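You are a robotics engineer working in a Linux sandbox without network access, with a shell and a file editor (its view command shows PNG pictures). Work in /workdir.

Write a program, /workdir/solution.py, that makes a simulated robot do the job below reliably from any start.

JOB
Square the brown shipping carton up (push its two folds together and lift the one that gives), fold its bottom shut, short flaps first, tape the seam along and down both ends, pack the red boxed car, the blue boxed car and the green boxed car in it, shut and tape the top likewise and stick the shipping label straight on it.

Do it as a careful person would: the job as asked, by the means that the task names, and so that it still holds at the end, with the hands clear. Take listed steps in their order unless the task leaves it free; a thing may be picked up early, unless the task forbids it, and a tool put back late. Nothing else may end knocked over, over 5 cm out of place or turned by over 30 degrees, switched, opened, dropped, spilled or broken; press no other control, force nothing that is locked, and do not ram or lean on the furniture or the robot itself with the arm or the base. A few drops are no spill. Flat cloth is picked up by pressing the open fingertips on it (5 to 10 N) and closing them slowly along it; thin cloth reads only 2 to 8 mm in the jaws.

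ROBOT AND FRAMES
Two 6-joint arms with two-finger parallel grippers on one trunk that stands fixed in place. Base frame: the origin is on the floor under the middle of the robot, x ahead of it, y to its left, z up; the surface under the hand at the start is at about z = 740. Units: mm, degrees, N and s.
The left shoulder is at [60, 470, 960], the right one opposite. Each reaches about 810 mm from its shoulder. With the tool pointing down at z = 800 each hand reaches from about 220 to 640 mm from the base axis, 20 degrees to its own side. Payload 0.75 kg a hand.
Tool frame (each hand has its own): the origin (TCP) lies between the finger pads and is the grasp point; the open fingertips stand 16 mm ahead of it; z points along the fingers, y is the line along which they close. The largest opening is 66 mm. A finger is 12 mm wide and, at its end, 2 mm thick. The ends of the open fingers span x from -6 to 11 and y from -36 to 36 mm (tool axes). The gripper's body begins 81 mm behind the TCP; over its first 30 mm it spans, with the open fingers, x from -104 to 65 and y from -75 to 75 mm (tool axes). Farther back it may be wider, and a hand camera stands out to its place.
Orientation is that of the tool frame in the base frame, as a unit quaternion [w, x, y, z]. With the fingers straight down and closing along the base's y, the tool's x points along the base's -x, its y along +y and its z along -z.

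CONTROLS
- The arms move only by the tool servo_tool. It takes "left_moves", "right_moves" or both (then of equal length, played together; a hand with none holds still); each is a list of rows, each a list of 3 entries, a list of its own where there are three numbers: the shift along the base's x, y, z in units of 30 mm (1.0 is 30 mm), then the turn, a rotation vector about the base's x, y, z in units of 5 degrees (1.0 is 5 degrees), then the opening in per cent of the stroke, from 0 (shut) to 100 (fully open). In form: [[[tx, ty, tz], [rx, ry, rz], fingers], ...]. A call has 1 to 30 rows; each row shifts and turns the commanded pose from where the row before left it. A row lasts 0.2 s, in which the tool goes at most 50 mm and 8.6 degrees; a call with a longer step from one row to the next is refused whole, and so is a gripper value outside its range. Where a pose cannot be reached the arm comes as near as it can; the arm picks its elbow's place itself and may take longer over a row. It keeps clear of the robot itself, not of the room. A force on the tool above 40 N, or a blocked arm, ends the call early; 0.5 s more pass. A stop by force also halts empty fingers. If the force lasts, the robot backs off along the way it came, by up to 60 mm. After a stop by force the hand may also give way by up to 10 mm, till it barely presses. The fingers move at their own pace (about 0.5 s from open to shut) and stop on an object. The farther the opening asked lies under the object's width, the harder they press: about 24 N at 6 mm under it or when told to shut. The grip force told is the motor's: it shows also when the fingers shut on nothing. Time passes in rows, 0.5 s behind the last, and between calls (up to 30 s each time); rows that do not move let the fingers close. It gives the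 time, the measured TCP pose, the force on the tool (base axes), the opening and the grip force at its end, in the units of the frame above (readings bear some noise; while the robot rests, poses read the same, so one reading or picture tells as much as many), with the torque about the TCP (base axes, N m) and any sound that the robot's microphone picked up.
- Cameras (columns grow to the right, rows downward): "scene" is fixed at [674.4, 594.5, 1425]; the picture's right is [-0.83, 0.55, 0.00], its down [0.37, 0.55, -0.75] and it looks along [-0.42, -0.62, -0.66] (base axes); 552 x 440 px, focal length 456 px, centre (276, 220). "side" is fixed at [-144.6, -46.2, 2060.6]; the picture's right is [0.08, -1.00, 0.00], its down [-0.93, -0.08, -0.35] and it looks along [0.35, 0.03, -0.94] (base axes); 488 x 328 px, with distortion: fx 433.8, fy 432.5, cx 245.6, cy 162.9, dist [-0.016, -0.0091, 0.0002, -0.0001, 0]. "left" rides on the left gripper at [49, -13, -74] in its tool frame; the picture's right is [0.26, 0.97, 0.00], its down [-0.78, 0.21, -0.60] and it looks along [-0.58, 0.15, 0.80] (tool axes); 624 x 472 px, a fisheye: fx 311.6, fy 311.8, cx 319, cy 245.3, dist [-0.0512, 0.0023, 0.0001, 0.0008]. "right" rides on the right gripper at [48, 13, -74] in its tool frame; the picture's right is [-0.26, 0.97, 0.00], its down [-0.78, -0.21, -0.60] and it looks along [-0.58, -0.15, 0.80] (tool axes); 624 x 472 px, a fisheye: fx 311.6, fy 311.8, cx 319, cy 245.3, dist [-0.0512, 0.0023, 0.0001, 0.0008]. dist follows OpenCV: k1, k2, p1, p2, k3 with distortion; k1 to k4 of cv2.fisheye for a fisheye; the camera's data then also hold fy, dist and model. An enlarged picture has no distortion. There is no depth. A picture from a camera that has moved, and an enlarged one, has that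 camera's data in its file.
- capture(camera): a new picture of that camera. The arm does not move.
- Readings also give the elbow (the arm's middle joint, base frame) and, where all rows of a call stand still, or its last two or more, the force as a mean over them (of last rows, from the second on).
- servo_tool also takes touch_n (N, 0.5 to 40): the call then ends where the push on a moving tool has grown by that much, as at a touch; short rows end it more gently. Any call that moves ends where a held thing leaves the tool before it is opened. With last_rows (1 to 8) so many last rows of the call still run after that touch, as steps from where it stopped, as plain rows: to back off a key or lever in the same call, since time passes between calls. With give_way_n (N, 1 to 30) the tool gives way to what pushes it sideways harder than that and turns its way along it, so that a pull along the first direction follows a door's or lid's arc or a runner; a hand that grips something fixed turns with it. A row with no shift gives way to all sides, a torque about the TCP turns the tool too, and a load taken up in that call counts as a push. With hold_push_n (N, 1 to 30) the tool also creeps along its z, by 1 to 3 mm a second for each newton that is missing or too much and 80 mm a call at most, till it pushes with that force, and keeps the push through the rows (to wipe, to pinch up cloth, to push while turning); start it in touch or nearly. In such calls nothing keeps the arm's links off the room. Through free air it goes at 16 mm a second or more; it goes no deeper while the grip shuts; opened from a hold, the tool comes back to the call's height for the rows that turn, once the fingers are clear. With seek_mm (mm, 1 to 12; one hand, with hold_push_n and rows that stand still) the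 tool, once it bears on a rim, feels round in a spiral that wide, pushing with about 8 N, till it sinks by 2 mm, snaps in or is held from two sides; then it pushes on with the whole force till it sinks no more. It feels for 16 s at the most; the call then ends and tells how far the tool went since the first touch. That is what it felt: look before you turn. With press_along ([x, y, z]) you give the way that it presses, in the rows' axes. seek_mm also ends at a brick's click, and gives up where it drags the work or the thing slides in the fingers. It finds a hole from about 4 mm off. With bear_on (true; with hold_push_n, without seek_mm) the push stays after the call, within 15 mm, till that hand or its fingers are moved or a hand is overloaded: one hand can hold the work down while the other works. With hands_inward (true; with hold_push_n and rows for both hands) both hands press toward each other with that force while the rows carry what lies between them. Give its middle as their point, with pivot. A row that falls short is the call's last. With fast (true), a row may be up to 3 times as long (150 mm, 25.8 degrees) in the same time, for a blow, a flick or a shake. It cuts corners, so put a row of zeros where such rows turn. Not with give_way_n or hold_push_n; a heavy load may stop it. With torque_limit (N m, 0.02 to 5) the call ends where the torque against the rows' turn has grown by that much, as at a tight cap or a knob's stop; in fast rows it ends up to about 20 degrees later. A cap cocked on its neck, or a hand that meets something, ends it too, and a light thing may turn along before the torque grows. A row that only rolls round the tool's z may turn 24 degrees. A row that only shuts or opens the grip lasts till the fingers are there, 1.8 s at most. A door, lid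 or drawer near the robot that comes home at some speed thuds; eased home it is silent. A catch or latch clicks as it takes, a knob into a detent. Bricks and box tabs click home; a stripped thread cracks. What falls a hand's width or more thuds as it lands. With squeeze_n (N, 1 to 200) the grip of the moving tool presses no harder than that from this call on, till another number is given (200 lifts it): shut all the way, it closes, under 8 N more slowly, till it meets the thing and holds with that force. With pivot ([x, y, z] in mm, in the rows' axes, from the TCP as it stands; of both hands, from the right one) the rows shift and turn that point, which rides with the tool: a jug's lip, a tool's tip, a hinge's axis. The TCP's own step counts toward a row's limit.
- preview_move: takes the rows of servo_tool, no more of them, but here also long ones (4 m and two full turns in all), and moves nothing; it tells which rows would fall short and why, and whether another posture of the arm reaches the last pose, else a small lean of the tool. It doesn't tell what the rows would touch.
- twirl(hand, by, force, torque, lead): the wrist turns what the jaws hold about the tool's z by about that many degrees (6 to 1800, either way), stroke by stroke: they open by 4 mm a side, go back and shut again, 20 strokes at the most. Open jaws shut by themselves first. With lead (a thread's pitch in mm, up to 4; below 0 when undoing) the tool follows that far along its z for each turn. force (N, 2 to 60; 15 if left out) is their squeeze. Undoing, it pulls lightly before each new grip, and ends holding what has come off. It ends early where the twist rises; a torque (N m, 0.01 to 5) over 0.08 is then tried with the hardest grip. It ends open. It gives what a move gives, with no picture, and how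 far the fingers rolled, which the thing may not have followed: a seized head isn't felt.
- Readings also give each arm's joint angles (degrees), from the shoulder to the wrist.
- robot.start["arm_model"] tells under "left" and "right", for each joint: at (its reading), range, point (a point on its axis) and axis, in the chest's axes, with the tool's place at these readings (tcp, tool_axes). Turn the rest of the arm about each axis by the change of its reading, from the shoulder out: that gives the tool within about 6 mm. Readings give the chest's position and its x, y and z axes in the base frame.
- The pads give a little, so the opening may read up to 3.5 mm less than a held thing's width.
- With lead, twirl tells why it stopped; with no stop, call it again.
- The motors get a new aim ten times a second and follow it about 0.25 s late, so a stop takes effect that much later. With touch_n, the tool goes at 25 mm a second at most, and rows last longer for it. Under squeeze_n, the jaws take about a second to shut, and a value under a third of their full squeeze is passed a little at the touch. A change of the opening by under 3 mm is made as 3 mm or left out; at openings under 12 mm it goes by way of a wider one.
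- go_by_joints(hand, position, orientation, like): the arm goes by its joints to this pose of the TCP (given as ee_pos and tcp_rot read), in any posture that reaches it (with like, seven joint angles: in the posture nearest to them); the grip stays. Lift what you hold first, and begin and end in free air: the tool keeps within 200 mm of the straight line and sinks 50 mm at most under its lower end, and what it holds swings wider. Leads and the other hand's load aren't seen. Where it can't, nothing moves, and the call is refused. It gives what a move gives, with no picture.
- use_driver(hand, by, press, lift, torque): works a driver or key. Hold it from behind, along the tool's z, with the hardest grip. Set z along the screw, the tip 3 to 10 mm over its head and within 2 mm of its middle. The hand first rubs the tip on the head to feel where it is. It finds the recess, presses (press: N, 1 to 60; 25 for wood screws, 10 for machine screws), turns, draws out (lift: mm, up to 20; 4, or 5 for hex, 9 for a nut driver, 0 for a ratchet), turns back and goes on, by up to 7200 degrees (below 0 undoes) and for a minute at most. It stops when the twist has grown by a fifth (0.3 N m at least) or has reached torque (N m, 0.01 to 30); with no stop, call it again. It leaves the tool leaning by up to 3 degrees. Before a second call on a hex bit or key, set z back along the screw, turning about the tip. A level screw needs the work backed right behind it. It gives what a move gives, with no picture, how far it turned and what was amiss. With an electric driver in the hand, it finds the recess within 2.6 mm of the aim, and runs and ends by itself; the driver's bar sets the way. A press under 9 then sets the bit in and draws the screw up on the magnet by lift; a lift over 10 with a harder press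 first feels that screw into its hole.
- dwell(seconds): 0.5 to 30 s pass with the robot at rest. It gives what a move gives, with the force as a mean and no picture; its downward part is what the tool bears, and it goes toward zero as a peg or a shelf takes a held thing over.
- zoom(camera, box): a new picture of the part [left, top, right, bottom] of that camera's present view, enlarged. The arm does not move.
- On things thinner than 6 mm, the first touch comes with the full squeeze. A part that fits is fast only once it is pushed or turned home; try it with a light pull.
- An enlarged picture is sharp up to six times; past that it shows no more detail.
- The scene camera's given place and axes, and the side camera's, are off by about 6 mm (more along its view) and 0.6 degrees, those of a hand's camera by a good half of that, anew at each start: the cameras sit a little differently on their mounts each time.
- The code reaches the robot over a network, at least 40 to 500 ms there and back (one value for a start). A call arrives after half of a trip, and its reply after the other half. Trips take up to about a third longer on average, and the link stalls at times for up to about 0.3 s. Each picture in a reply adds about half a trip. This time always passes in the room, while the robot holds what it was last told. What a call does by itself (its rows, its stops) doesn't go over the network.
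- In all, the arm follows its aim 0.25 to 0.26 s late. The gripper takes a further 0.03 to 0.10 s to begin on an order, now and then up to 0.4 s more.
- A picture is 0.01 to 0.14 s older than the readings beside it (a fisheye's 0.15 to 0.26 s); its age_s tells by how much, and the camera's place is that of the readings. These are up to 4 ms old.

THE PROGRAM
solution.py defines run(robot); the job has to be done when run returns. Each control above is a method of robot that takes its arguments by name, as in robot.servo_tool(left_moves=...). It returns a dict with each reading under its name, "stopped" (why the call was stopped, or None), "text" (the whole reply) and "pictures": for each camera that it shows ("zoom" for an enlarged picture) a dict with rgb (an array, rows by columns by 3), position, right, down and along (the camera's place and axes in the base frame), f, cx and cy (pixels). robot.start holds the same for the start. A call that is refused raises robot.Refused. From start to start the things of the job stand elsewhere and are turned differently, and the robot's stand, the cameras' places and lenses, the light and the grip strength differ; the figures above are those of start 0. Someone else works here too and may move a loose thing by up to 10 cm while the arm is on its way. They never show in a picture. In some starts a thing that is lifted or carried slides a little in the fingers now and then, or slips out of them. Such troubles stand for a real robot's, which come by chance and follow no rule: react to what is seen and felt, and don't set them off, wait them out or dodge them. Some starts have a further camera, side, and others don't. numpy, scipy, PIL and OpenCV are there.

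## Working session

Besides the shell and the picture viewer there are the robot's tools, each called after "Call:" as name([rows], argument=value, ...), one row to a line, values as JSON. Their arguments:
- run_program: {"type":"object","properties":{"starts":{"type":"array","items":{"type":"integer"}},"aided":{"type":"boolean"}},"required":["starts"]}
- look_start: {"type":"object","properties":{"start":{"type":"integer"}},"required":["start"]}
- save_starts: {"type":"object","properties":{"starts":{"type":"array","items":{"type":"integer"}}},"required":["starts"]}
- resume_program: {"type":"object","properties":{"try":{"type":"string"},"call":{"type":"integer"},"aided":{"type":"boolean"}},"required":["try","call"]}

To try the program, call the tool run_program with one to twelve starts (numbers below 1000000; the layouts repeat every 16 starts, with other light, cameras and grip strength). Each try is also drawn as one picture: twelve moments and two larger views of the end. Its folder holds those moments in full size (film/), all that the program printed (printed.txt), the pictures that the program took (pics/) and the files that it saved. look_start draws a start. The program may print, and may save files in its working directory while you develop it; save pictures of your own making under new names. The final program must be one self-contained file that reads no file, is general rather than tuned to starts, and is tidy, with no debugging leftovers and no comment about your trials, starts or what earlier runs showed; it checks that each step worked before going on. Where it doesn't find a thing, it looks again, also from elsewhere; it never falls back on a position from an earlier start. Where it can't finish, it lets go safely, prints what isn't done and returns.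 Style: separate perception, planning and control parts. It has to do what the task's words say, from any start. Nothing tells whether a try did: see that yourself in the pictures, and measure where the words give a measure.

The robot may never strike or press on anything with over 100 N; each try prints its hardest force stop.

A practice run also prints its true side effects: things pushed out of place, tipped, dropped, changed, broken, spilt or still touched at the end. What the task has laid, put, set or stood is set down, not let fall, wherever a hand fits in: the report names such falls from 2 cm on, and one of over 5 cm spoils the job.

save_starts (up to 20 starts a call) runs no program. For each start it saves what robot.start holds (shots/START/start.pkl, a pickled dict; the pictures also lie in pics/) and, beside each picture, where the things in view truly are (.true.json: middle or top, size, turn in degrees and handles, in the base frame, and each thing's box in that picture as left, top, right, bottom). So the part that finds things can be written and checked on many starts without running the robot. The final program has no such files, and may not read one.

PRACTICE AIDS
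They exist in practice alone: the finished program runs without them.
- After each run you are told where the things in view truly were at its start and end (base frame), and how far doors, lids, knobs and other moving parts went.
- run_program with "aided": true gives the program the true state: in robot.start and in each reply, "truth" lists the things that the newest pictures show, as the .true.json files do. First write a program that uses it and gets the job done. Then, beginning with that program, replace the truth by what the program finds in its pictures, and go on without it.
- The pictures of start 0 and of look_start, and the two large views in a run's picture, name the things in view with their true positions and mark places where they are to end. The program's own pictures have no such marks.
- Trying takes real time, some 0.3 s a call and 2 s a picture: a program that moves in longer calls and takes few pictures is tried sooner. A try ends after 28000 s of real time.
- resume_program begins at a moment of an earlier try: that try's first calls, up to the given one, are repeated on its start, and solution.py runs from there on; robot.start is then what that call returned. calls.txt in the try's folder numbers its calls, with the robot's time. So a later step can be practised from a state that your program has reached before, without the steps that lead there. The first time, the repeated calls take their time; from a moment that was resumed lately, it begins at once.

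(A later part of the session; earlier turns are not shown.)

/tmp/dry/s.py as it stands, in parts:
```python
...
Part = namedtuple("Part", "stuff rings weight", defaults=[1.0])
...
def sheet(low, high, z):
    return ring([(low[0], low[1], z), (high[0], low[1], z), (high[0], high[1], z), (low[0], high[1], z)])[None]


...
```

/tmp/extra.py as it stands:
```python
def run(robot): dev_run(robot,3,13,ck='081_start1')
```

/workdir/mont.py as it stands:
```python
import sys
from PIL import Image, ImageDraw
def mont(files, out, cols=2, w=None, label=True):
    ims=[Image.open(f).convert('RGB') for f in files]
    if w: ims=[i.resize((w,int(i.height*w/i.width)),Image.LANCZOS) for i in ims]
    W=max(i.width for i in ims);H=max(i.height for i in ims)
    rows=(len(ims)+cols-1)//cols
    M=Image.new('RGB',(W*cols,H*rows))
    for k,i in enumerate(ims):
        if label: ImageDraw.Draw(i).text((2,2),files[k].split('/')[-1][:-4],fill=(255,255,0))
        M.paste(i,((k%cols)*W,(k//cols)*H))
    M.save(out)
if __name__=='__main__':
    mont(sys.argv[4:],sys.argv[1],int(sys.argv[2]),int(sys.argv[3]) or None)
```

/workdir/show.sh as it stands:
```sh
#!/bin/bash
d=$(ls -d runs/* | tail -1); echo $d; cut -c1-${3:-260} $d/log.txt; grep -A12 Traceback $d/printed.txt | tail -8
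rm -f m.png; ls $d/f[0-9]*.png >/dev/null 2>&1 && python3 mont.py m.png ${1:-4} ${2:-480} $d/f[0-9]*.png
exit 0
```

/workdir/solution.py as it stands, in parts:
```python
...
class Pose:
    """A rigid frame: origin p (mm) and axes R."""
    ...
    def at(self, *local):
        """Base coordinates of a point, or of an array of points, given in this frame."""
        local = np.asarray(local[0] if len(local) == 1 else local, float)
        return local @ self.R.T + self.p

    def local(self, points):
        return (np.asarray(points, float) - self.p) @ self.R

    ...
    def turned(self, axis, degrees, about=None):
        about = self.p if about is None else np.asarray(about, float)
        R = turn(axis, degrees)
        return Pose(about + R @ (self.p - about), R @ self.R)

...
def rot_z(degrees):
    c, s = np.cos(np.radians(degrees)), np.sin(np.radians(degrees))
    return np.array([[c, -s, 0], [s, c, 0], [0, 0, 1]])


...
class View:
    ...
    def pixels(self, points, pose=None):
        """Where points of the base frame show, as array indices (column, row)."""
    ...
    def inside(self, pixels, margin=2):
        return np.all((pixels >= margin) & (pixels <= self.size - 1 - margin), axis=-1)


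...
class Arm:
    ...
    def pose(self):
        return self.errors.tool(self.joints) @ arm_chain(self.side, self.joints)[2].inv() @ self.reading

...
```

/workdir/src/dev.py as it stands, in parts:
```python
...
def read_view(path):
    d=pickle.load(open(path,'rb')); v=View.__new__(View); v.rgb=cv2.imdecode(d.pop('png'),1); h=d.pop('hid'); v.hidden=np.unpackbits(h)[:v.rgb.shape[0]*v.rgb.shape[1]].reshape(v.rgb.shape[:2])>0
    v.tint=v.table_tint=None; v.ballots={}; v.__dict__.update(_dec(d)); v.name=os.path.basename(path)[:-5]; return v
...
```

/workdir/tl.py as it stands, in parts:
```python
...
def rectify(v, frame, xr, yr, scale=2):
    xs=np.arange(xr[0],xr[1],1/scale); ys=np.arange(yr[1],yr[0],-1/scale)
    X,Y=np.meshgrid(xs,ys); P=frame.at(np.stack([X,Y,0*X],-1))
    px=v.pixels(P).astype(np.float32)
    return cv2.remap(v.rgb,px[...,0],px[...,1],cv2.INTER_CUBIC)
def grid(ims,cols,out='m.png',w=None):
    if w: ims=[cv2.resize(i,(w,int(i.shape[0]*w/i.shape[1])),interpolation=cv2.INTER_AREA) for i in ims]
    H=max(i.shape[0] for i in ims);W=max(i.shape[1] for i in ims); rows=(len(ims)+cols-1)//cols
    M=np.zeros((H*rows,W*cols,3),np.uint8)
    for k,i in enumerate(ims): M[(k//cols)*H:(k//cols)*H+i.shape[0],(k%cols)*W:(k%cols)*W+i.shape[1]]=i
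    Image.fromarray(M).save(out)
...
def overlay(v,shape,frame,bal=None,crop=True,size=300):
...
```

```bash
cd /workdir; ./show.sh 2 640 330
```

```text
runs/084_start1
STAGE 3 folding the bottom's short flaps call 132 clock 283.3 cpu 1
  chose best_place (400,9,920)-102 20
  fit carton_stayed card 0138l,0139r (400,9,920)-102 d [ 0.4  0.3 -0.2] a0.67 
   do fold 2168 #147 (0,0,0)/(-1,-1,0) (-1,0,0)/(0,0,0) (1,2,0)/(-1,-1,1) (-1,0,0)/(-3,-1,0) (-1,0,1)/(-2,1,0) (3,4,-2)/(0,-3,-4) (5,6,0)/(1,-4,-1) (0,-1,3)/(-1,0,2)
   do fold 2169 #148 (1,5,-4)/(-2,-5,-5)
   do fold 2171 #152 (0,0,2)/(1,0,0) (1,0,3)/(0,-2,0) (-2,-2,1)/(-2,0,2)
  carton 0154l,0156r (398,10,920)-100 d (-2,1,0) (80,0,80,1) skew2 a0.79 | ftf=1.9 lbf=80.8 lw=88.2 rbf=80.4 err(-3,-2) 0
STAGE 4 folding the bottom's long flaps call 157 clock 329.5 cpu 4
  chose best_place (345,-35,920)-24 20
  fit carton_stayed card 0163r (401,10,920)-100 d [ 3.  -0.2 -0.2] a0.58 
   do slide 2145 #164 (0,1,-4)
   grip right 0 2.4
   do slide 2149 #169 (-1,-1,-1) (-1,0,-1) (0,-2,-1) (-2,0,-1)
   grip right 40 40.5
   do slide 2152 #171 (-1,-1,-1)
  carton 0173l,0175r (348,-34,920)-25 d (3,1,0) (80,-1,80,0) skew0 a0.88 | lbf=80.8 lw=87.4 rbf=80.3 err(0,-1) -1
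  chose best_place (348,-34,920)-25 20
  fit carton_stayed card 0180r,0181l (349,-37,920)-26 d [ 0.4 -2.5 -1.1] a0.55 
   do fold 2190 #188 (0,0,1)/(0,0,0) (2,-1,3)/(1,1,0) (5,3,3)/(1,0,-1) (4,1,3)/(1,0,0) (1,-1,2)/(1,1,0) (-2,-3,2)/(-2,1,-2) (-5,-5,1)/(-2,2,0)
   do fold 2198 #194 (3,0,3)/(2,-2,2) (2,-1,1)/(2,-2,0) (4,3,-1)/(2,-3,-1) (-1,-1,-2)/(-2,-2,-3)
   do fold 2200 #198 (-1,-1,4)/(-1,-1,0) (0,1,3)/(-1,-2,0) (0,-1,2)/(-2,-2,1)
  carton 0200l,0202r (348,-36,920)-26 d (0,-2,0) (80,53,80,51) skew-0 a0.72 | bbf=52.6 fbf=52.6 ftf=1.2 lbf=87.3 lw=89.6 rbf=87.3 err(-3,-1) -0
STAGE 5 taping the bottom call 203 clock 431.5 cpu 10
  fit stayed tape 0205r (367,-336,740)-51 d [ 2.3 -1.4 -0.5] a0.81 err(2,-2,0) 1 tilt0
   do reach_for 1990 #206 (0,-1,0)
   do reach_for 1992 #207 (-1,0,-1)
   grip right 0 21.9
   do lift 2002 #209 (1,-1,2)
  fit carton_stayed card 0211l (352,-36,920)-26 d [4.6 0.2 0.4] a0.80 
   do run_tape 2252 #212 (3,1,-1)
  fit in_hand tape 0218l,0219r (535,-97,1040)178 d [ 2.9  1.  -3.2  0.7] a0.71 err(43,19,-18) -0 tilt87
   do roll 2256 #220 (-3,1,2)
   do roll 2256 #222 (-2,-1,1)
    ! 223 servo_tool  ['heard: rip']
    ! 224 servo_tool  ['heard: rip']
    ! 225 servo_tool  ['heard: rip']
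   do roll 2256 #225 (5,-7,-1) (6,-9,-2) (6,-10,-2)
   do roll 2256 #226 (4,-12,-7)
    ! 231 servo_tool  ['heard: rip']
    ! 232 servo_tool  ['heard: rip, rip']
   do roll 2256 #233 (-1,-5,-6) (4,-8,-2) (8,-11,-2) (8,-10,1) (7,-7,0) (5,-7,0) (5,-7,0)
   do run_tape 2270 #234 (-2,-1,3)
    ! 237 servo_tool  ['heard: rip, rip, rip']
   do roll 2256 #237 (8,-8,1)
   do run_tape 2273 #238 (-2,1,0)
   do run_tape 2275 #242 (2,-1,-1)
    ! 243 servo_tool  ['heard: rip, rip, rip, rip']
  TROUBLE 243 a hand strayed from its way @ achieve:1929 lay:2232 run_tape:2276 roll:2256 perf:2562 perform:1544
   do roll 2256 #243 (25,-4,22)
   grip left 30 28.8
  carton 0248l,0250l (342,-30,920)-26 d (-6,6,0) (80,90,80,90) skew-0 a0.84 | bbf=90.3 btf=1.5 fbf=90.3 ftf=1.8 lbf=90 lw=89.5 rbf=90 err(-2,-2) 0
    ! 251 servo_tool  ['heard: snap']
   do set_down 2009 #253 (-1,0,-6)
   do set_down 2013 #255 (0,-1,1)
STAGE 6 turning the carton over call 256 clock 549.1 cpu 15
  chose turn_over [(385,-15,740)6 -1] 20
  fit carton_stayed card 0261l,0262r (339,-26,813)154 d [-2.2  3.8  0.2] a0.58 
   do roll 2300 #275 (0,-1,0)/(0,0,-1) (0,-1,1)/(0,-1,-2) (-1,0,1)/(-1,-1,-3) (0,0,2)/(0,-1,0) (0,-1,3)/(-1,-1,0) (-1,-1,3)/(0,-1,-1) (-1,-1,1)/(1,-2,-2) (-2,-1,1)/(1,-2,-2) (-2,-1,0)/(0,-2,-2) (-3,-1,0)/(0,-3,-2) (-2,-2,-1)/(0,-3,-4) (-1,-2,0)/(0,-2,-1) (0,0,2)/(0,-1,0)
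  carton 0277l,0279r (435,-6,844)-169 d (-3,3,0) (0,4,0,1) skew-0 a0.76 | bbf=90.2 btf=1 fbf=90.2 lbf=89.9 lw=89.5 rbf=89.9 err(97,11) -86
  fit carton_stayed card 0284l,0285r (437,-4,844)-170 d [ 2.3  2.2 -1. ] a0.54 
   do roll 2300 #298 (1,1,1)/(0,-1,0) (0,-1,1)/(0,-1,-1) (0,0,1)/(-1,-2,0) (0,0,1)/(-1,-2,1) (-1,0,1)/(0,-2,0) (-1,0,2)/(-1,-2,0) (0,0,1)/(0,-2,-1) (-1,0,-1)/(-1,-2,-3) (-1,1,-1)/(-1,-1,-4) (-3,1,-2)/(-3,-1,-4) (-3,0,-5)/(-3,-1,-8) (-1,-1,1)/(0,-1,-2) (0,0,1)/(0,-2,-1)
  carton 0300l,0302r (382,-12,848)6 d (-3,3,0) (0,1,0,-1) skew0 a0.81 | bbf=90.1 btf=1 fbf=90.2 lbf=89.9 lw=89.5 rbf=89.9 err(-3,2) 1
  fit carton_stayed card 0310l,0311r (382,-13,848)6 d [ 0.6 -1.4 -0.2] a0.76 
   do spread 2303 #319 (0,0,-1)/(0,0,2) (-2,1,-1)/(1,-2,-1) (1,3,1)/(0,-2,2) (-3,-1,1)/(-5,1,1) (0,1,3)/(-1,0,4) (1,2,0)/(1,-3,1) (0,-1,1)/(0,-2,-2) (-1,-1,2)/(-1,-1,1)
  carton 0321l,0323r (381,-13,848)6 d (-1,-1,0) (0,-21,0,-21) skew-0 a0.81 | bbf=90 btf=-20 fbf=90.2 ftf=-19.6 lbf=89.8 lw=89.5 rbf=89.8 err(-4,-1) -1
STAGE 7 packing the red car call 325 clock 692.0 cpu 26
  chose best_place (381,-13,848)6 20
  fit find red 0327l (401,367,762)126 d [-2.   0.2 -0.2] a0.67 err(-2,1,0) -1 tilt0
  fit stayed red 0332l (404,366,762)126 d [ 2.9 -1.4  0.3] a0.91 err(0,-1,0) -0 tilt0
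   do reach_for 1990 #333 (-1,-1,0)
   do reach_for 1992 #334 (1,-1,0)
   grip left 34 50.1
   do lift 2002 #336 (0,0,2)
  fit in_hand red 0337l (403,366,861)126 d [-0.   1.9  0.5] a0.82 err(-2,0,1) 0 tilt0
  fit carton_stayed card 0341l (325,-46,848)6 d [-55.7 -33.7  -0.5] a0.57 
  carton 0343r,0345r (380,-9,848)6 d (-1,4,0) (0,-11,0,-22) skew-1 a0.80 | bbf=90 btf=-20 fbf=90.2 ftf=-19.6 lbf=89.8 lw=89.5 rbf=89.8 err(-5,3) -1
   do stow_car 2381 #350 (-1,0,0)
  fit in_hand red 0351l (442,-6,849)94 d [-2.3  2.2  3.7] a0.60 err(0,-1,2) -0 tilt31
   do stow_car 2384 #352 (0,3,-6)
   grip left 66.0 66.0
   do stow_car 2387 #355 (-1,2,1) (1,0,4)
STAGE 8 packing the blue car call 356 clock 747.4 cpu 30
  chose best_place (380,-9,848)6 20
  fit find blue 0359l (658,246,762)162 d [ 0.2 -0.4  0. ] a0.79 err(0,0,0) -0 tilt0
  fit stayed blue 0362l (658,246,762)161 d [ 0.8  0.4 -0.1] a0.90 err(1,0,0) -0 tilt0
   do reach_for 1990 #363 (-1,1,0)
   do reach_for 1992 #367 (1,0,-2)
   grip left 34 50.1
   do lift 2002 #370 (-1,0,4)
  fit in_hand blue 0371l (659,246,859)161 d [-0.6  1.  -0.6] a0.88 err(2,-1,2) -0 tilt0
  fit carton_stayed card 0375l (565,-141,848)-34 d [ 185.5 -132.   -39.3] a0.14 
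  carton 0377r,0379r (379,-4,848)5 d (-1,4,0) (0,-15,18,-18) skew-1 a0.80 | bbf=90 btf=-20 fbf=90.1 ftf=-19.5 lbf=89.8 lw=89.5 rbf=89.8 err(-4,2) -0
   do stow_car 2381 #384 (-1,0,-2)
  fit in_hand blue 0386l (319,-10,849)95 d [ 0.3  0.2 -0.3] a0.83 err(-1,-3,0) -0 tilt31
   do stow_car 2384 #387 (1,-1,1)
   grip left 66.0 66.0
   do stow_car 2387 #390 (-1,1,1) (0,0,1)
STAGE 9 packing the green car call 391 clock 808.7 cpu 34
  chose best_place (379,-4,848)5 20
  fit find green 0394l (540,375,762)100 d [-0.7 -0.5  0.1] a0.76 err(-2,0,0) -0 tilt0
  fit stayed green 0397l (541,374,762)99 d [ 0.7 -0.9 -0.1] a0.80 err(-1,-1,0) -0 tilt0
   do reach_for 1990 #398 (1,-1,0)
   do reach_for 1992 #402 (0,1,0)
   grip left 34 50.1
   do lift 2002 #404 (1,2,2)
  fit in_hand green 0405l (540,372,860)100 d [-0.4  0.8 -0.6] a0.85 err(-1,-2,1) 1 tilt0
  fit carton_stayed card 0407l (254,69,848)25 d [-124.3   73.6   19.5] a0.04 
  carton 0409r,0411r (378,-2,848)5 d (0,2,0) (0,-12,0,-20) skew-1 a0.73 | bbf=90 btf=-19.9 fbf=90.1 ftf=-19.5 lbf=89.8 lw=89.5 rbf=89.8 err(-4,2) -0
   do stow_car 2381 #414 (-1,1,-2)
  fit in_hand green 0418l (378,-5,841)94 d [-1.8  1.  -0.5] a0.91 err(0,-3,1) 0 tilt0
   do stow_car 2384 #419 (0,0,0)
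   grip left 57.1 57.3
   do stow_car 2387 #422 (-1,1,0) (0,-1,1)
STAGE 10 folding the top's short flaps call 423 clock 867.1 cpu 39
  chose best_place (405,10,848)-102 20
  fit carton_stayed card 0430r (379,-2,848)5 d [0.7 0.6 0.8] a0.86 
   do slide 2145 #431 (0,0,-4)
   grip right 0 2.4
   do slide 2149 #436 (0,-2,-2) (-1,-2,-2) (1,-3,-2) (0,-3,-2)
   grip right 40 40.5
   do slide 2152 #441 (0,1,4)
  carton 0443l,0445r (407,13,848)-101 d (2,3,0) (0,-13,0,-20) skew-1 a0.86 | bbf=90 btf=-19.9 fbf=90 ftf=-19.6 lbf=89.7 lw=89.5 rbf=89.7 err(2,0) -0
  chose best_place (407,13,848)-101 20
  fit carton_stayed card 0451l,0452r (406,12,848)-101 d [-0.9 -0.6 -0.1] a0.62 
   do fold 2168 #460 (-1,0,1)/(0,0,1) (1,-1,4)/(-1,0,0) (2,0,4)/(0,0,3) (-1,-3,1)/(-1,-2,0) (-1,-3,2)/(-2,-1,0) (0,2,-2)/(-2,-3,-5) (3,5,0)/(0,-3,-3) (2,-1,4)/(0,-1,1)
   do fold 2169 #461 (4,6,-3)/(0,-5,-4)
   do fold 2171 #465 (4,-1,5)/(-1,0,0) (3,0,3)/(-2,-2,1) (1,-2,2)/(-1,-2,1)
  carton 0467l,0469r (408,13,848)-102 d (0,0,0) (80,-15,80,-27) skew0 a0.70 | bbf=90 btf=-19.9 fbf=90 ftf=-19.6 lbf=89.7 ltf=80.7 lw=89.5 rbf=89.7 rtf=80.7 err(3,0) -1
STAGE 11 folding the top's long flaps call 470 clock 963.0 cpu 45
  chose best_place (360,-35,848)-18 20
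  fit carton_stayed card 0477r (409,16,848)-102 d [ 1.4  3.2 -0.8] a0.70 
   do slide 2145 #478 (-1,0,0)
   grip right 0 2.4
   do slide 2149 #483 (-1,-1,0) (0,-2,1) (-1,-1,1) (-1,0,1)
   grip right 40 40.5
   do slide 2152 #485 (-1,-2,-2)
  carton 0487l,0489r (362,-36,848)-18 d (2,-1,0) (80,-17,80,-19) skew0 a0.85 | bbf=90 btf=-19.8 fbf=90 ftf=-19.2 lbf=89.7 ltf=80.6 lw=89.5 rbf=89.7 rtf=80.6 err(-3,2) 0
  chose best_place (362,-36,848)-18 19
  fit carton_stayed card 0493r,0494l (363,-35,848)-17 d [1.7 1.4 0.7] a0.59 
   do fold 2190 #501 (-1,-1,0)/(0,-1,0) (1,-1,3)/(0,-1,-1) (2,0,1)/(-1,-2,-3) (3,1,1)/(-1,-2,-1) (2,0,2)/(-1,-1,-2) (-1,-2,2)/(-4,2,-2) (-3,-4,2)/(-5,2,-3)
   do fold 2198 #506 (2,-1,3)/(-1,-2,-1) (2,0,2)/(-1,-2,-3) (3,2,0)/(-1,-4,-3) (-2,-1,-2)/(-2,-1,-3)
   do fold 2200 #510 (-2,-2,3)/(0,-1,0) (-1,-2,2)/(0,-1,0) (-3,-2,3)/(-1,-1,0)
  carton 0512l,0514r (359,-35,848)-17 d (-3,1,0) (80,51,80,52) skew0 a0.84 | bbf=90 btf=52.6 fbf=90 ftf=52.6 lbf=89.7 ltf=87.1 lw=89.9 rbf=89.7 rtf=87.1 err(-3,0) 1
STAGE 12 taping the top call 515 clock 1058.3 cpu 51
  fit stayed tape 0518r (369,-335,740)-49 d [ 3.6 -0.1  0.9] a0.83 err(1,-1,0) 1 tilt0
   do reach_for 1990 #519 (2,1,1)
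   do reach_for 1992 #523 (2,-1,-1)
   grip right 0 21.9
   do lift 2002 #528 (0,-2,2)
  fit carton_stayed card 0530l (361,-36,848)-19 d [ 2.5 -0.9 -1.6] a0.75 
   do run_tape 2252 #531 (2,-2,0)
  fit in_hand tape 0535l,0536r (550,-68,966)-167 d [ 3.8  1.7 -3.1  1.2] a0.71 err(39,29,-18) 1 tilt86
   do roll 2256 #537 (-1,0,1)
   do roll 2256 #540 (0,-1,-1)
    ! 541 servo_tool  ['heard: rip']
    ! 542 servo_tool  ['heard: rip']
    ! 543 servo_tool  ['heard: rip']
   do roll 2256 #543 (5,-5,0) (5,-9,0) (5,-9,0)
   do roll 2256 #544 (6,-8,-2)
    ! 549 servo_tool  ['heard: rip']
    ! 550 servo_tool  ['heard: rip, rip']
   do roll 2256 #551 (-1,-5,-2) (4,-9,-1) (10,-11,-1) (11,-10,1) (8,-8,0) (4,-5,0) (5,-5,0)
   do run_tape 2270 #552 (-1,-1,0)
    ! 554 servo_tool  ['heard: rip, rip, rip']
   do roll 2256 #554 (4,-6,-1)
   do run_tape 2273 #555 (1,-1,1)
   do run_tape 2275 #556 (2,-3,-1)
    ! 557 servo_tool  ['heard: rip, rip, rip, rip']
   do roll 2256 #560 (21,1,20) (16,-1,15) (12,-1,11) (8,-2,5)
    ! 562 servo_tool  ['heard: rip']
   do roll 2256 #562 (-9,5,4) (-10,4,1)
   do roll 2256 #565 (3,-2,4) (0,-1,4) (1,-2,4)
   do run_tape 2279 #566 (0,-2,1)
    ! 567 servo_tool  ['heard: snap']
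  carton 0572l,0574l (360,-32,848)-17 d (1,3,0) (80,90,80,90) skew0 a0.80 | bbf=90 btf=90.3 fbf=90 ftf=90.1 lbf=89.7 ltf=90 lw=90 rbf=89.7 rtf=90 err(-1,-2) -0
  chose place_shut_carton (380,60,848)-70 20
  fit carton_stayed card 0579l (358,-30,848)-17 d [-1.7  2.5  0.7] a0.77 
   do drag 2420 #588 (-1,-1,4) (0,0,-2) (0,0,-2) (6,5,-2) (5,6,-2) (3,4,-2) (4,3,-2) (3,4,-2) (2,-1,2)
  carton 0590l,0592l (380,47,848)-52 d (0,-13,0) (80,90,80,90) skew-0 a0.80 | bbf=90 btf=90.3 fbf=90 ftf=90.1 lbf=89.7 ltf=90 lw=90 rbf=89.7 rtf=90 err(-2,-1) -1
  fit carton_stayed card 0594l (383,48,848)-51 d [3.  0.3 0.6] a0.77 
   do drag 2420 #603 (0,-1,1) (0,-1,0) (0,-1,0) (1,2,-1) (3,3,0) (5,4,0) (5,4,0) (2,2,-1) (3,0,2)
  carton 0605l,0607l (382,48,848)-52 d (2,-12,0) (80,90,80,91) skew0 a0.77 | bbf=90 btf=90.3 fbf=90 ftf=90.1 lbf=89.7 ltf=90 lw=90 rbf=89.7 rtf=90 err(-1,-2) -0
  fit carton_stayed card 0611l (382,49,848)-51 d [0.3 1.2 0. ] a0.75 
   do drag 2420 #620 (0,0,1) (-1,0,-1) (-1,0,-1) (0,2,0) (2,3,-1) (3,4,-1) (3,3,0) (1,2,-1) (2,0,2)
  carton 0622l,0624l (382,48,848)-51 d (2,-12,0) (80,90,80,91) skew0 a0.77 | bbf=90 btf=90.3 fbf=90 ftf=90 lbf=89.7 ltf=90 lw=90 rbf=89.7 rtf=90 err(0,-2) -0
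  TROUBLE 624 it does not slide @ <module>:74 run:2633 tape_top:2214 place_shut_carton:2425 achieve:1936
GAVE UP Trouble('it does not slide')
```

View /workdir/runs/084_start1/film.png

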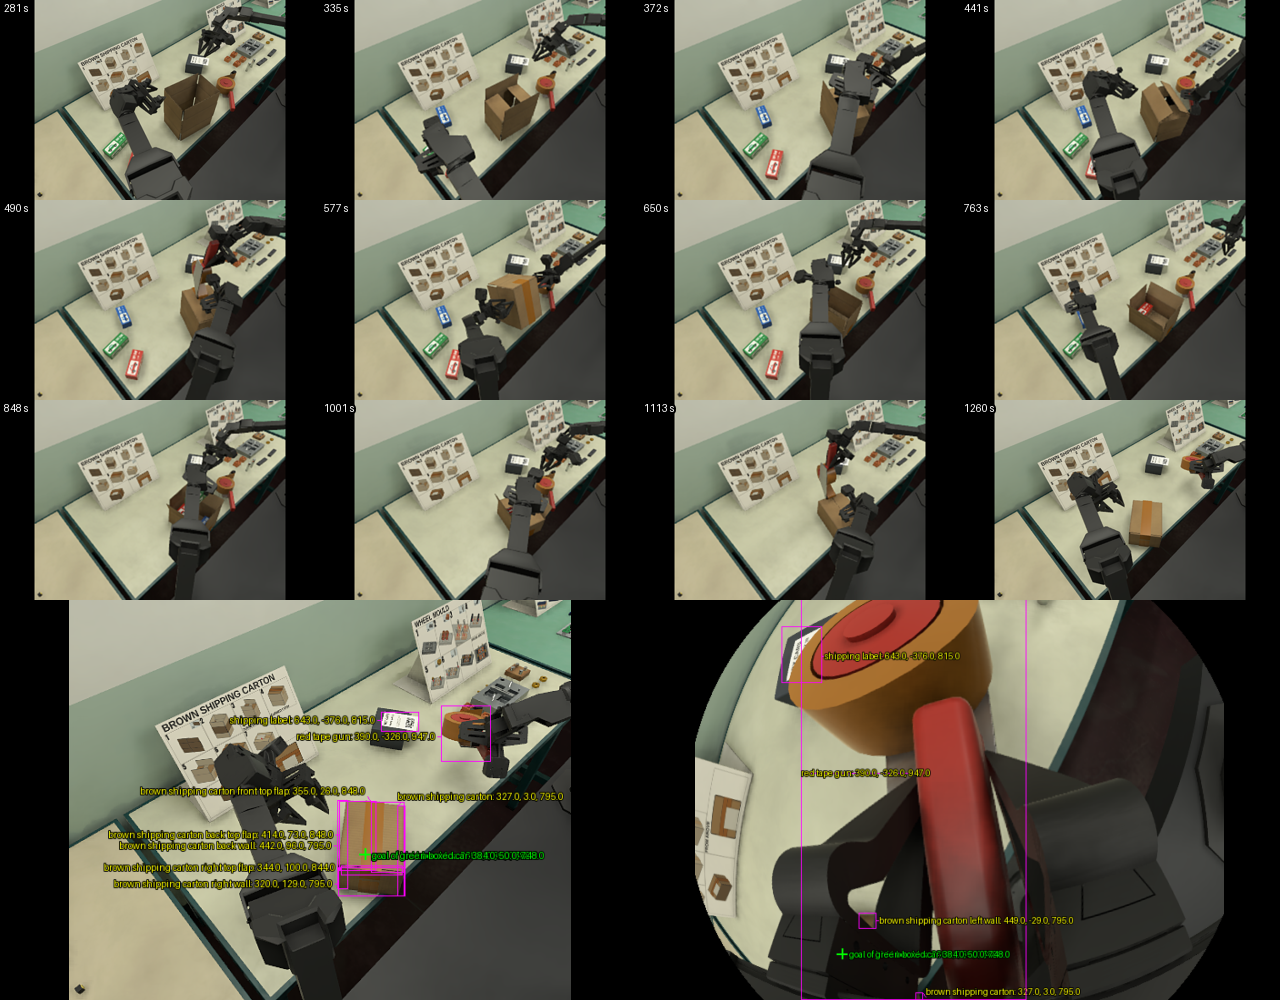

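```bash
cd /workdir; python3 - <<'E'
from tl import *
d='runs/084_start1/'
ims=[]
for n in ('v0248left','v0250left','v0572left','v0574left','v0590left','v0592left'):
    v=read_view(d+n+'.view'); c=v.extra['carton']; ims.append(overlay(v,[Part('card',sheet((-120,-90),(120,90),0)),Part('card',sheet((-120,-90),(120,90),-100))],c.rim,size=420))
grid(ims,3)
E
grep -h -B3 "snap" runs/0[5-7]*/log.txt | cut -c1-200 | tail -30; ls pics start0/pics
```

```text
up #238 e [[-3, 0, 1], [-9, 4, 1]] F [[3, 0, -23], [-11, -12, 6]] gap 135  ['heard: rip']
ease #239 e [[-3, 0, 1], [-9, 6, 5]] F [[2, -1, -19], [-2, -2, 2]] gap 135  
off -8.705300535884064
same #240 e [[-3, -1, 2], [0, 0, 0]] F [[1, 0, -19], [0, -1, 0]] gap 124 stopped in row 3 (right hand): the force on the tool passed its limit at 40 N (the readings are from after the stop); the comma
--
-167 -25 #289 e [[-2, 3, 1], [-3, 0, -10]] F [[-5, 1, -12], [1, -7, 5]] ft [23, 12] gap 106  
-169 -5 #291 e [[-2, 3, 1], [-2, 0, -6]] F [[-5, 1, -12], [1, -6, 4]] ft [23, 15] gap 108  
-171 10 #293 e [[-2, 3, 1], [-3, 0, -4]] F [[-5, 1, -12], [1, -5, 3]] ft [23, 19] gap 109  
-173 25 #295 e [[-2, 3, 1], [-3, 0, -3]] F [[-5, 1, -12], [1, -3, 3]] ft [23, 21] gap 106  ['heard: snap']
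--
-127 0 75 #268 e [[-2, 2, 1], [-1, 1, -6]] F [[-13, 6, -1], [0, -2, 2]] ft [18, 17] gap 42  
-127 -12 85 #270 e [[-2, 2, 1], [-1, 1, -6]] F [[-13, 6, -1], [0, -6, 8]] ft [18, 17] gap 33  
-127 -24 85 #272 e [[-2, 2, 1], [-1, 2, -5]] F [[-13, 6, -1], [0, -5, 6]] ft [17, 15] gap 33  
-127 -34 90 #274 e [[-2, 2, 1], [-10, 5, 3]] F [[-13, 6, -1], [2, -5, 0]] ft [19, 15] gap 33  ['heard: snap']
--
    gun c [ 37.8 -16.1  37.9] h [-21.4  -2.3 -35.2] droop 51.0 side -8.4 []
MARK down call 609 clock 946.2
ease #610 e [[-1, 3, 1], [-3, -2, -8]] F [[7, -3, -16], [0, -1, 3]] ft [16, 12] gap 83  
away #611 e [[-1, 3, 1], [-5, 0, -6]] F [[7, -3, -16], [1, -2, 3]] ft [15, 16] gap 102  ['heard: snap']
pics:

start0/pics:
000_left.json
000_left.png
000_right.json
000_right.png
000_scene.json
000_scene.png
000_side.json
000_side.png
```

View /workdir/m.png

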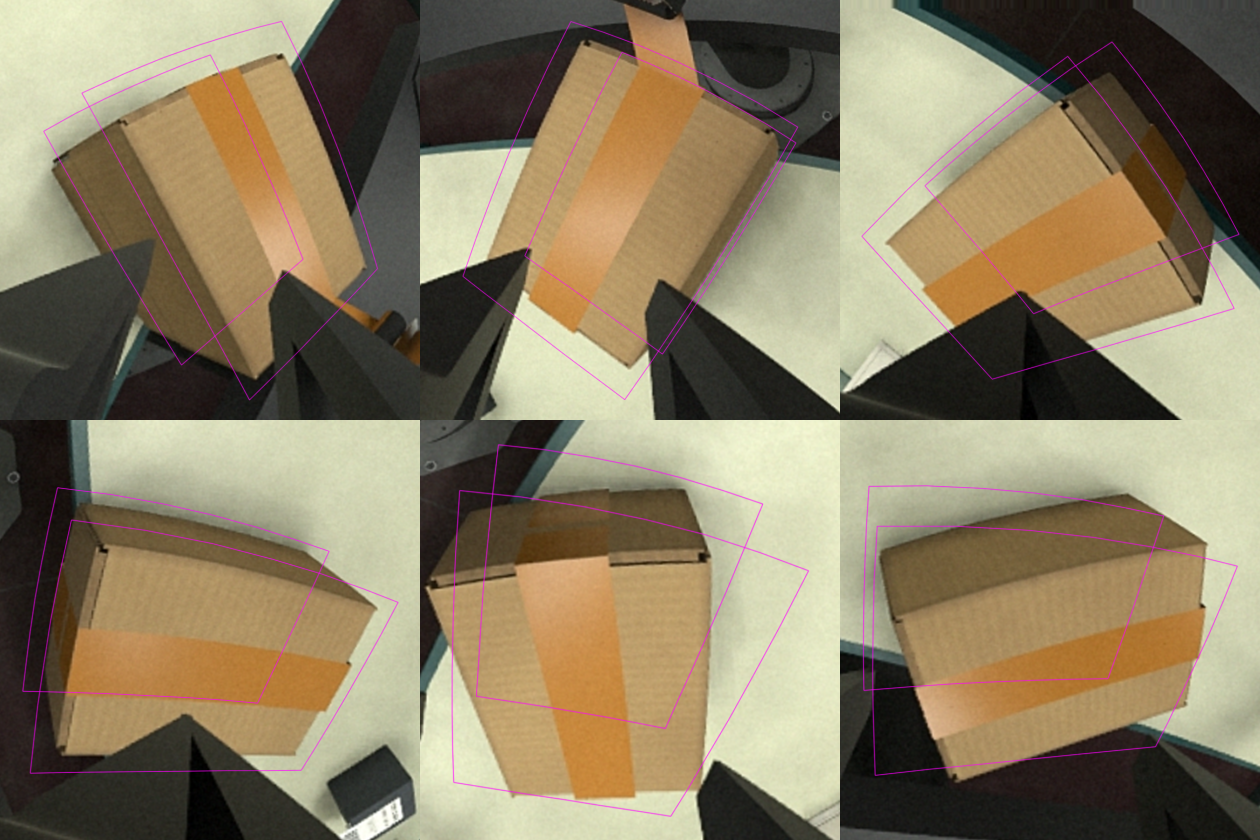

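```bash
cd /workdir; for f in $(grep -l "snap" runs/0[5-7]*/log.txt); do echo == $f; grep -B7 "snap" $f | cut -c1-60,100-170; d=$(dirname $f); sed -n '/^def run/,/^def [a-qs-z]/p' $d/solution.py | grep -n "for .* in" | cut -c1-240 | tail -3; done; python3 - <<'E'
from tl import *
v=read_view('runs/081_start1/v0068left.view'); 
import glob
F=Pose((778,86,740),rot_z(-91)); B=F.turned(F.x,90-np.degrees(np.arctan2(124,265)))
best=max([read_view(f) for f in glob.glob('runs/08[14]_start1/*.view')],key=lambda v:(v.inside(v.pixels(B.at([(x,y,0) for x in(-180,0,180) for y in (20,250)]))).sum()*(v.pose.local(B.p)[2]>0),-np.linalg.norm(v.pose.p-B.at(0,140,0))))
print(best.name); Image.fromarray(rectify(best,B,(-215,215),(0,300),2)).save('m.png')
E
ls *.png shots/* | head -30
```

```text
== runs/060_start1/log.txt
near #235 e [[-3, -2, 1], [1, -1, 2]] F [[-3, 2, -13], [-2, 
touch #236 e [[-3, 0, 1], [-8, 0, -4]] F [[3, 0, -23], [-9, 
up #237 e [[-3, 0, 1], [-8, 2, 3]] F [[3, 0, -22], [-8, -5, 
up #238 e [[-3, 0, 1], [-9, 4, 1]] F [[3, 0, -23], [-11, -12
ease #239 e [[-3, 0, 1], [-9, 6, 5]] F [[2, -1, -19], [-2, -
off -8.705300535884064
same #240 e [[-3, -1, 2], [0, 0, 0]] F [[1, 0, -19], [0, -1,nd): the force on the tool passed its limit at 40 N (the readings are f
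33:    for phi in (34,42,50,58): mv(f'phi{phi}',T(-116.3,-48,phi),7*X-2*EZ)
== runs/065_start1/log.txt
-165 -50 #287 e [[-2, 3, 1], [-3, 0, -8]] F [[-5, 1, -12], [
-167 -25 #289 e [[-2, 3, 1], [-3, 0, -10]] F [[-5, 1, -12], 
-169 -5 #291 e [[-2, 3, 1], [-2, 0, -6]] F [[-5, 1, -12], [1
-171 10 #293 e [[-2, 3, 1], [-3, 0, -4]] F [[-5, 1, -12], [1
-173 25 #295 e [[-2, 3, 1], [-3, 0, -3]] F [[-5, 1, -12], [1 snap']
4:    for u,z in ((-165,-50),(-167,-25),(-169,-5),(-171,10),(-173,25),(-175,40)):
== runs/066_start1/log.txt
lift #266 e [[-2, 2, 1], [-2, 2, -5]] F [[-13, 6, -1], [0, -
out #267 e [[-2, 2, 1], [-2, 0, -6]] F [[-13, 6, -1], [0, -2
-127 0 75 #268 e [[-2, 2, 1], [-1, 1, -6]] F [[-13, 6, -1], 
-127 -12 85 #270 e [[-2, 2, 1], [-1, 1, -6]] F [[-13, 6, -1]
-127 -24 85 #272 e [[-2, 2, 1], [-1, 2, -5]] F [[-13, 6, -1]
-127 -34 90 #274 e [[-2, 2, 1], [-10, 5, 3]] F [[-13, 6, -1]rd: snap']
9:    for u,z,phi in ((-127,0,75),(-127,-12,85),(-127,-24,85),(-127,-34,90),(-127,-42,95)):
13:      for u,z,phi in ((-135,-20,100),(-135,-20,115)):
== runs/075_start1/log.txt
off #603 e [[-1, 3, 1], [-11, -2, -9]] F [[6, -2, -16], [0, 
wall #604 e [[-1, 3, 1], [9, -3, -10]] F [[7, -4, -21], [5, p']
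MARK wall call 605 clock 942.5
down #606 e [[-1, 3, 1], [10, 0, -5]] F [[7, -4, -22], [4, -]
    gun c [ 37.8 -16.1  37.9] h [-21.4  -2.3 -35.2] droop 51
MARK down call 609 clock 946.2
ease #610 e [[-1, 3, 1], [-3, -2, -8]] F [[7, -3, -16], [0, 
away #611 e [[-1, 3, 1], [-5, 0, -6]] F [[7, -3, -16], [1, -ap']
6:    for a in ((35,60,58,8),(50,58,52,7),(70,55,50,7),(90,50,50,8)): go(*a,speed=30,rest=1)
8:    rig.move({'left':[far.hand(50,55,50),far.hand(25,70,50).advanced(-30)],'right':[near.hand(50,55,50,True,20),near.hand(25,70,50,True,20).advanced(-30)]},pushes={k:0*EZ for k in SIDES},speed=60,rest=1); rp(rig,rim,'rel')
11:    for n in list(rig.things):
v0371left
m.png
m2.png

shots/0:
pics
start.pkl

shots/1:
pics
start.pkl

shots/10:
pics
start.pkl

shots/11:
pics
start.pkl

shots/12:
pics
start.pkl

shots/13:
pics
start.pkl

shots/14:
pics
start.pkl
```

View /workdir/m.png

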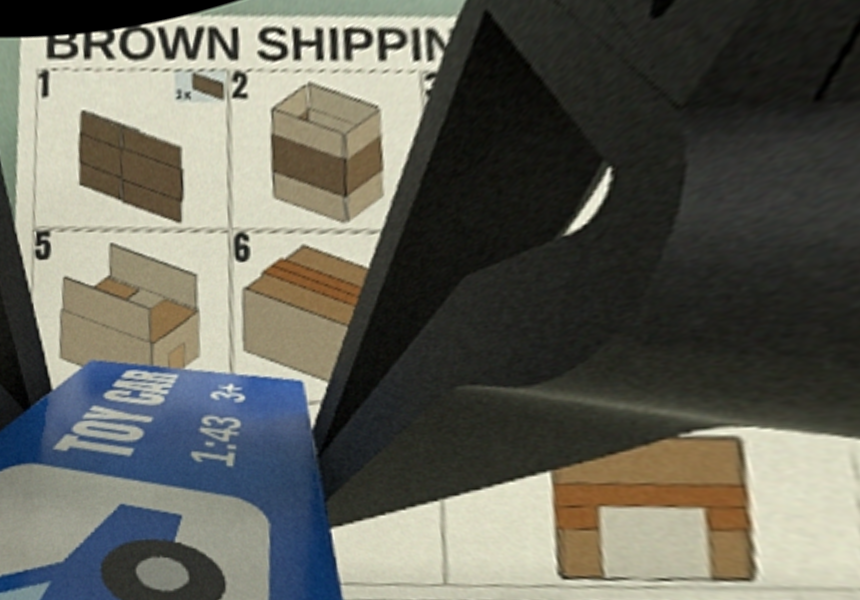

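```bash
cd /workdir; sed -n '/^def run/,/^def [a-qs-z]/p' runs/065_start1/solution.py | head -9 | cut -c1-300;  sed -n '/^def run/,/^def [a-qs-z]/p' runs/075_start1/solution.py | grep -n "ease\|away" | cut -c1-420; cat exp/e53.py exp/e54.py | cut -c1-330
```

```text
def run(robot):
    rig=mkrig(robot,'064_start1',286); rim=rig.kw['rim']; H=rig.kw['H']; X=rim.x; L,R=rig.left,rig.right
    T=lambda u,z,phi: gun_pose(rim,H,u,z,phi)
    for u,z in ((-165,-50),(-167,-25),(-169,-5),(-171,10),(-173,25),(-175,40)):
        s=rig.move({'right':T(u,z,50)},speed=60,rest=1); rp(rig,rim,f'{u} {z}',s,False); film(rig,rim.at(-120,0,-20),100,('scene',))
    rig.move({'left':L.aim.advanced(-60)},pushes={'left':0*EZ}); rig.go('left',rest_joints('left'))
    G=rig.kw['G']; rig.things['carton']=standing_box(rim,3); P=G@H.inv()
    rig.go('right',P.shifted(0,0,60),rest=2,pace=.7); tg(rig); H=true_hold(rig); P=G@H.inv(); log(H.p,H.R.round(2))
    rig.move({'right':P.shifted(0,0,20)},rest=1); rig.settle('right'); s=rig.move({'right':P},pushes={'right':-3*EZ},speed=30,rest=2); rp(rig,G,'down',s,False); tg(rig)
28:    mv('ease',T(116.3,-1,92),-2.5*X+2*EZ,-19*EZ)
48:    mv('ease',T(-121,-36,40),0*X,-19*EZ); mv('away',[T(-150,-10,45),T(-175,50,50)],0*X,speed=50); angles(rig); tape_truth(rig)
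def run(robot):
    rig=mkrig(robot,'075_start1',630); t=rig.robot.truth['carton leaflet'] if 'carton leaflet' in rig.robot.truth else rig.robot.truth['leaflet']; R=rig.right
    F=Pose(t['centre'],rot_z(t['yaw'])); rig.right.grip=66
    spy(rig,'right',F.at(0,-70,-85),F.R@vec(0,-1,.7),'f00',190)
    Lb=tlab(rig); best=(None,-99)
    for cam in (1,-1):
        P=reaching(Lb.at(0,-43,0),axes_zx(turn(Lb.x,-33)@Lb.y,cam*Lb.x)); q,sc=rig.best_posture('right',[P.shifted(-40*Lb.y),P,P.shifted(0,0,100)],('label',),22); log('plan',q,sc)
        if sc>best[1]: best=(q,sc,P)
    q,sc,P=best; rig.go('right',q,grip=22,rest=2); rig.settle('right',within=1); mark(rig,'before',P=P,Lb=Lb); film(rig,Lb.p,110,('right',))
    rig.move({'right':P},speed=40,rest=2); rig.settle('right',within=1); st(rig,'at',None,('right',)); film(rig,Lb.p,110,('right','scene')); tlab(rig)
    rig.move(grips={'right':0},rest=3); st(rig,'shut',None,('right',)); film(rig,Lb.p,110,('right','scene')); tlab(rig)
    rig.move({'right':P.shifted(0,0,30)},speed=30,rest=2); st(rig,'up',None,('right',)); film(rig,Lb.p,110,('right','scene')); tlab(rig)
    rig.move({'right':P.shifted(0,0,100)},speed=50,rest=2); st(rig,'up',None,('right',)); film(rig,Lb.at(0,0,70),130,('right','scene')); tlab(rig); mark(rig,'held')
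def run(robot):
    rig=mkrig(robot,'078_start1',662); L,R=rig.left,rig.right; rim=rig.kw['rim']; cam=np.sign(rig.kw['P'].x@rig.kw['Lb'].x)
    S=rim@Pose((0,-10,2.2)); log('plan',R.posture,cam)
    def hold(y,z,pitch=17): return reaching(S.at(0,y,z),axes_zx(turn(S.x,-pitch)@S.y,cam*S.x))
    press=lambda y,z,x=0: reaching(S.at(x,y,z),axes_zx(turn(rim.y,-25)@-EZ,-rim.x))
    R.burden=Box.between(Pose(),(-35,-28,17),(41,28,115)).balls()
    q,sc=rig.best_posture('right',[hold(-30,90),hold(-43,5)],('carton',),0); log('plan',q,sc); rig.go('right',q,rest=2,pace=.6); rig.settle('right'); R.burden=R.burden[:0]
    log(S.local(tlab(rig).p)); film(rig,rim.p,130,('right','scene')); snap(rig,'side','f00',vec(800,0,810),110)
    for y,z in ((-30,55),(-34,40),(-40,24),(-42,12)):
        s=rig.move({'right':hold(y,z)},speed=30,rest=2); rp(rig,rim,f'lay{z}',s,False); log(S.local(tlab(rig).p)); film(rig,rim.p,130,('scene',))
    q,sc=rig.best_posture('left',[press(22,50),press(22,0),press(-30,0)],('carton',),34); log('plan',q,sc); rig.go('left',q,grip=34,rest=2); rig.settle('left'); mark(rig,'laid',S=S,cam=cam)
    s=rig.move({'left':press(22,0)},speed=40,rest=1); s=rig.move(pushes={'left':-8*EZ},rest=1); rp(rig,rim,'press',s,False); film(rig,rim.p,130,('left',)); log(S.local(tlab(rig).p))
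    s=rig.move({'right':hold(-42,12)},grips={'right':14},speed=30,rest=2); rp(rig,rim,'open',s,False); film(rig,rim.p,130,('right','scene'))
    s=rig.move({'right':hold(-85,12)},speed=25,rest=2); rp(rig,rim,'back',s,False); film(rig,rim.p,130,('right','scene')); log(S.local(tlab(rig).p))
    rig.move({'right':R.aim.advanced(-60)}); mark(rig,'free'); s=rig.move({'left':press(-32,0)},speed=30,rest=2); rp(rig,rim,'wipe',s,False)
    rig.move({'left':press(-32,60)},pushes={'left':0*EZ}); rig.go('left',rest_joints('left')); log(S.local(tlab(rig).p)); film(rig,rim.p,130,('right','scene')); mark(rig,'label'); log(rig.robot.truth['shipping label'])
```

```bash
cd /workdir; ls; wc -l src/*.py; cat x.sh mk.sh show.sh
```

```text
H.pkl
__pycache__
cal1.py
cal2.py
cal3.py
col.py
dr.sh
dry.py
ed.py
exp
fr.py
fr2.py
fr3.py
lay.py
layouts.pkl
m.png
m2.png
mk.sh
mont.py
old
pics
runs
shots
show.sh
solution.py
src
start0
t1.py
t10.py
t2.py
t3.py
t4.py
t5.py
t6.py
t7.py
t8.py
t9.py
tl.py
v1.py
v2.py
x.sh
   242 src/a_geom.py
    76 src/b_cam.py
   208 src/c_perc.py
   207 src/d_shape.py
   149 src/dev.py
   158 src/f_space.py
    60 src/g_post.py
   413 src/h_plan.py
   321 src/k_ctrl.py
   193 src/m_look.py
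   605 src/p_job.py
  2632 total
#!/bin/bash
# x.sh first last [ck] : build solution.py for a dev run
if [ -n "$3" ]; then ck=",ck='$3'"; fi
printf "def run(robot): dev_run(robot,$1,$2$ck)\n" > /tmp/extra.py; ./mk.sh /tmp/extra.py
#!/bin/bash
cat src/[a-z]_*.py src/dev.py "$@" > solution.py && python3 -m py_compile solution.py
#!/bin/bash
d=$(ls -d runs/* | tail -1); echo $d; cut -c1-${3:-260} $d/log.txt; grep -A12 Traceback $d/printed.txt | tail -8
rm -f m.png; ls $d/f[0-9]*.png >/dev/null 2>&1 && python3 mont.py m.png ${1:-4} ${2:-480} $d/f[0-9]*.png
exit 0
```

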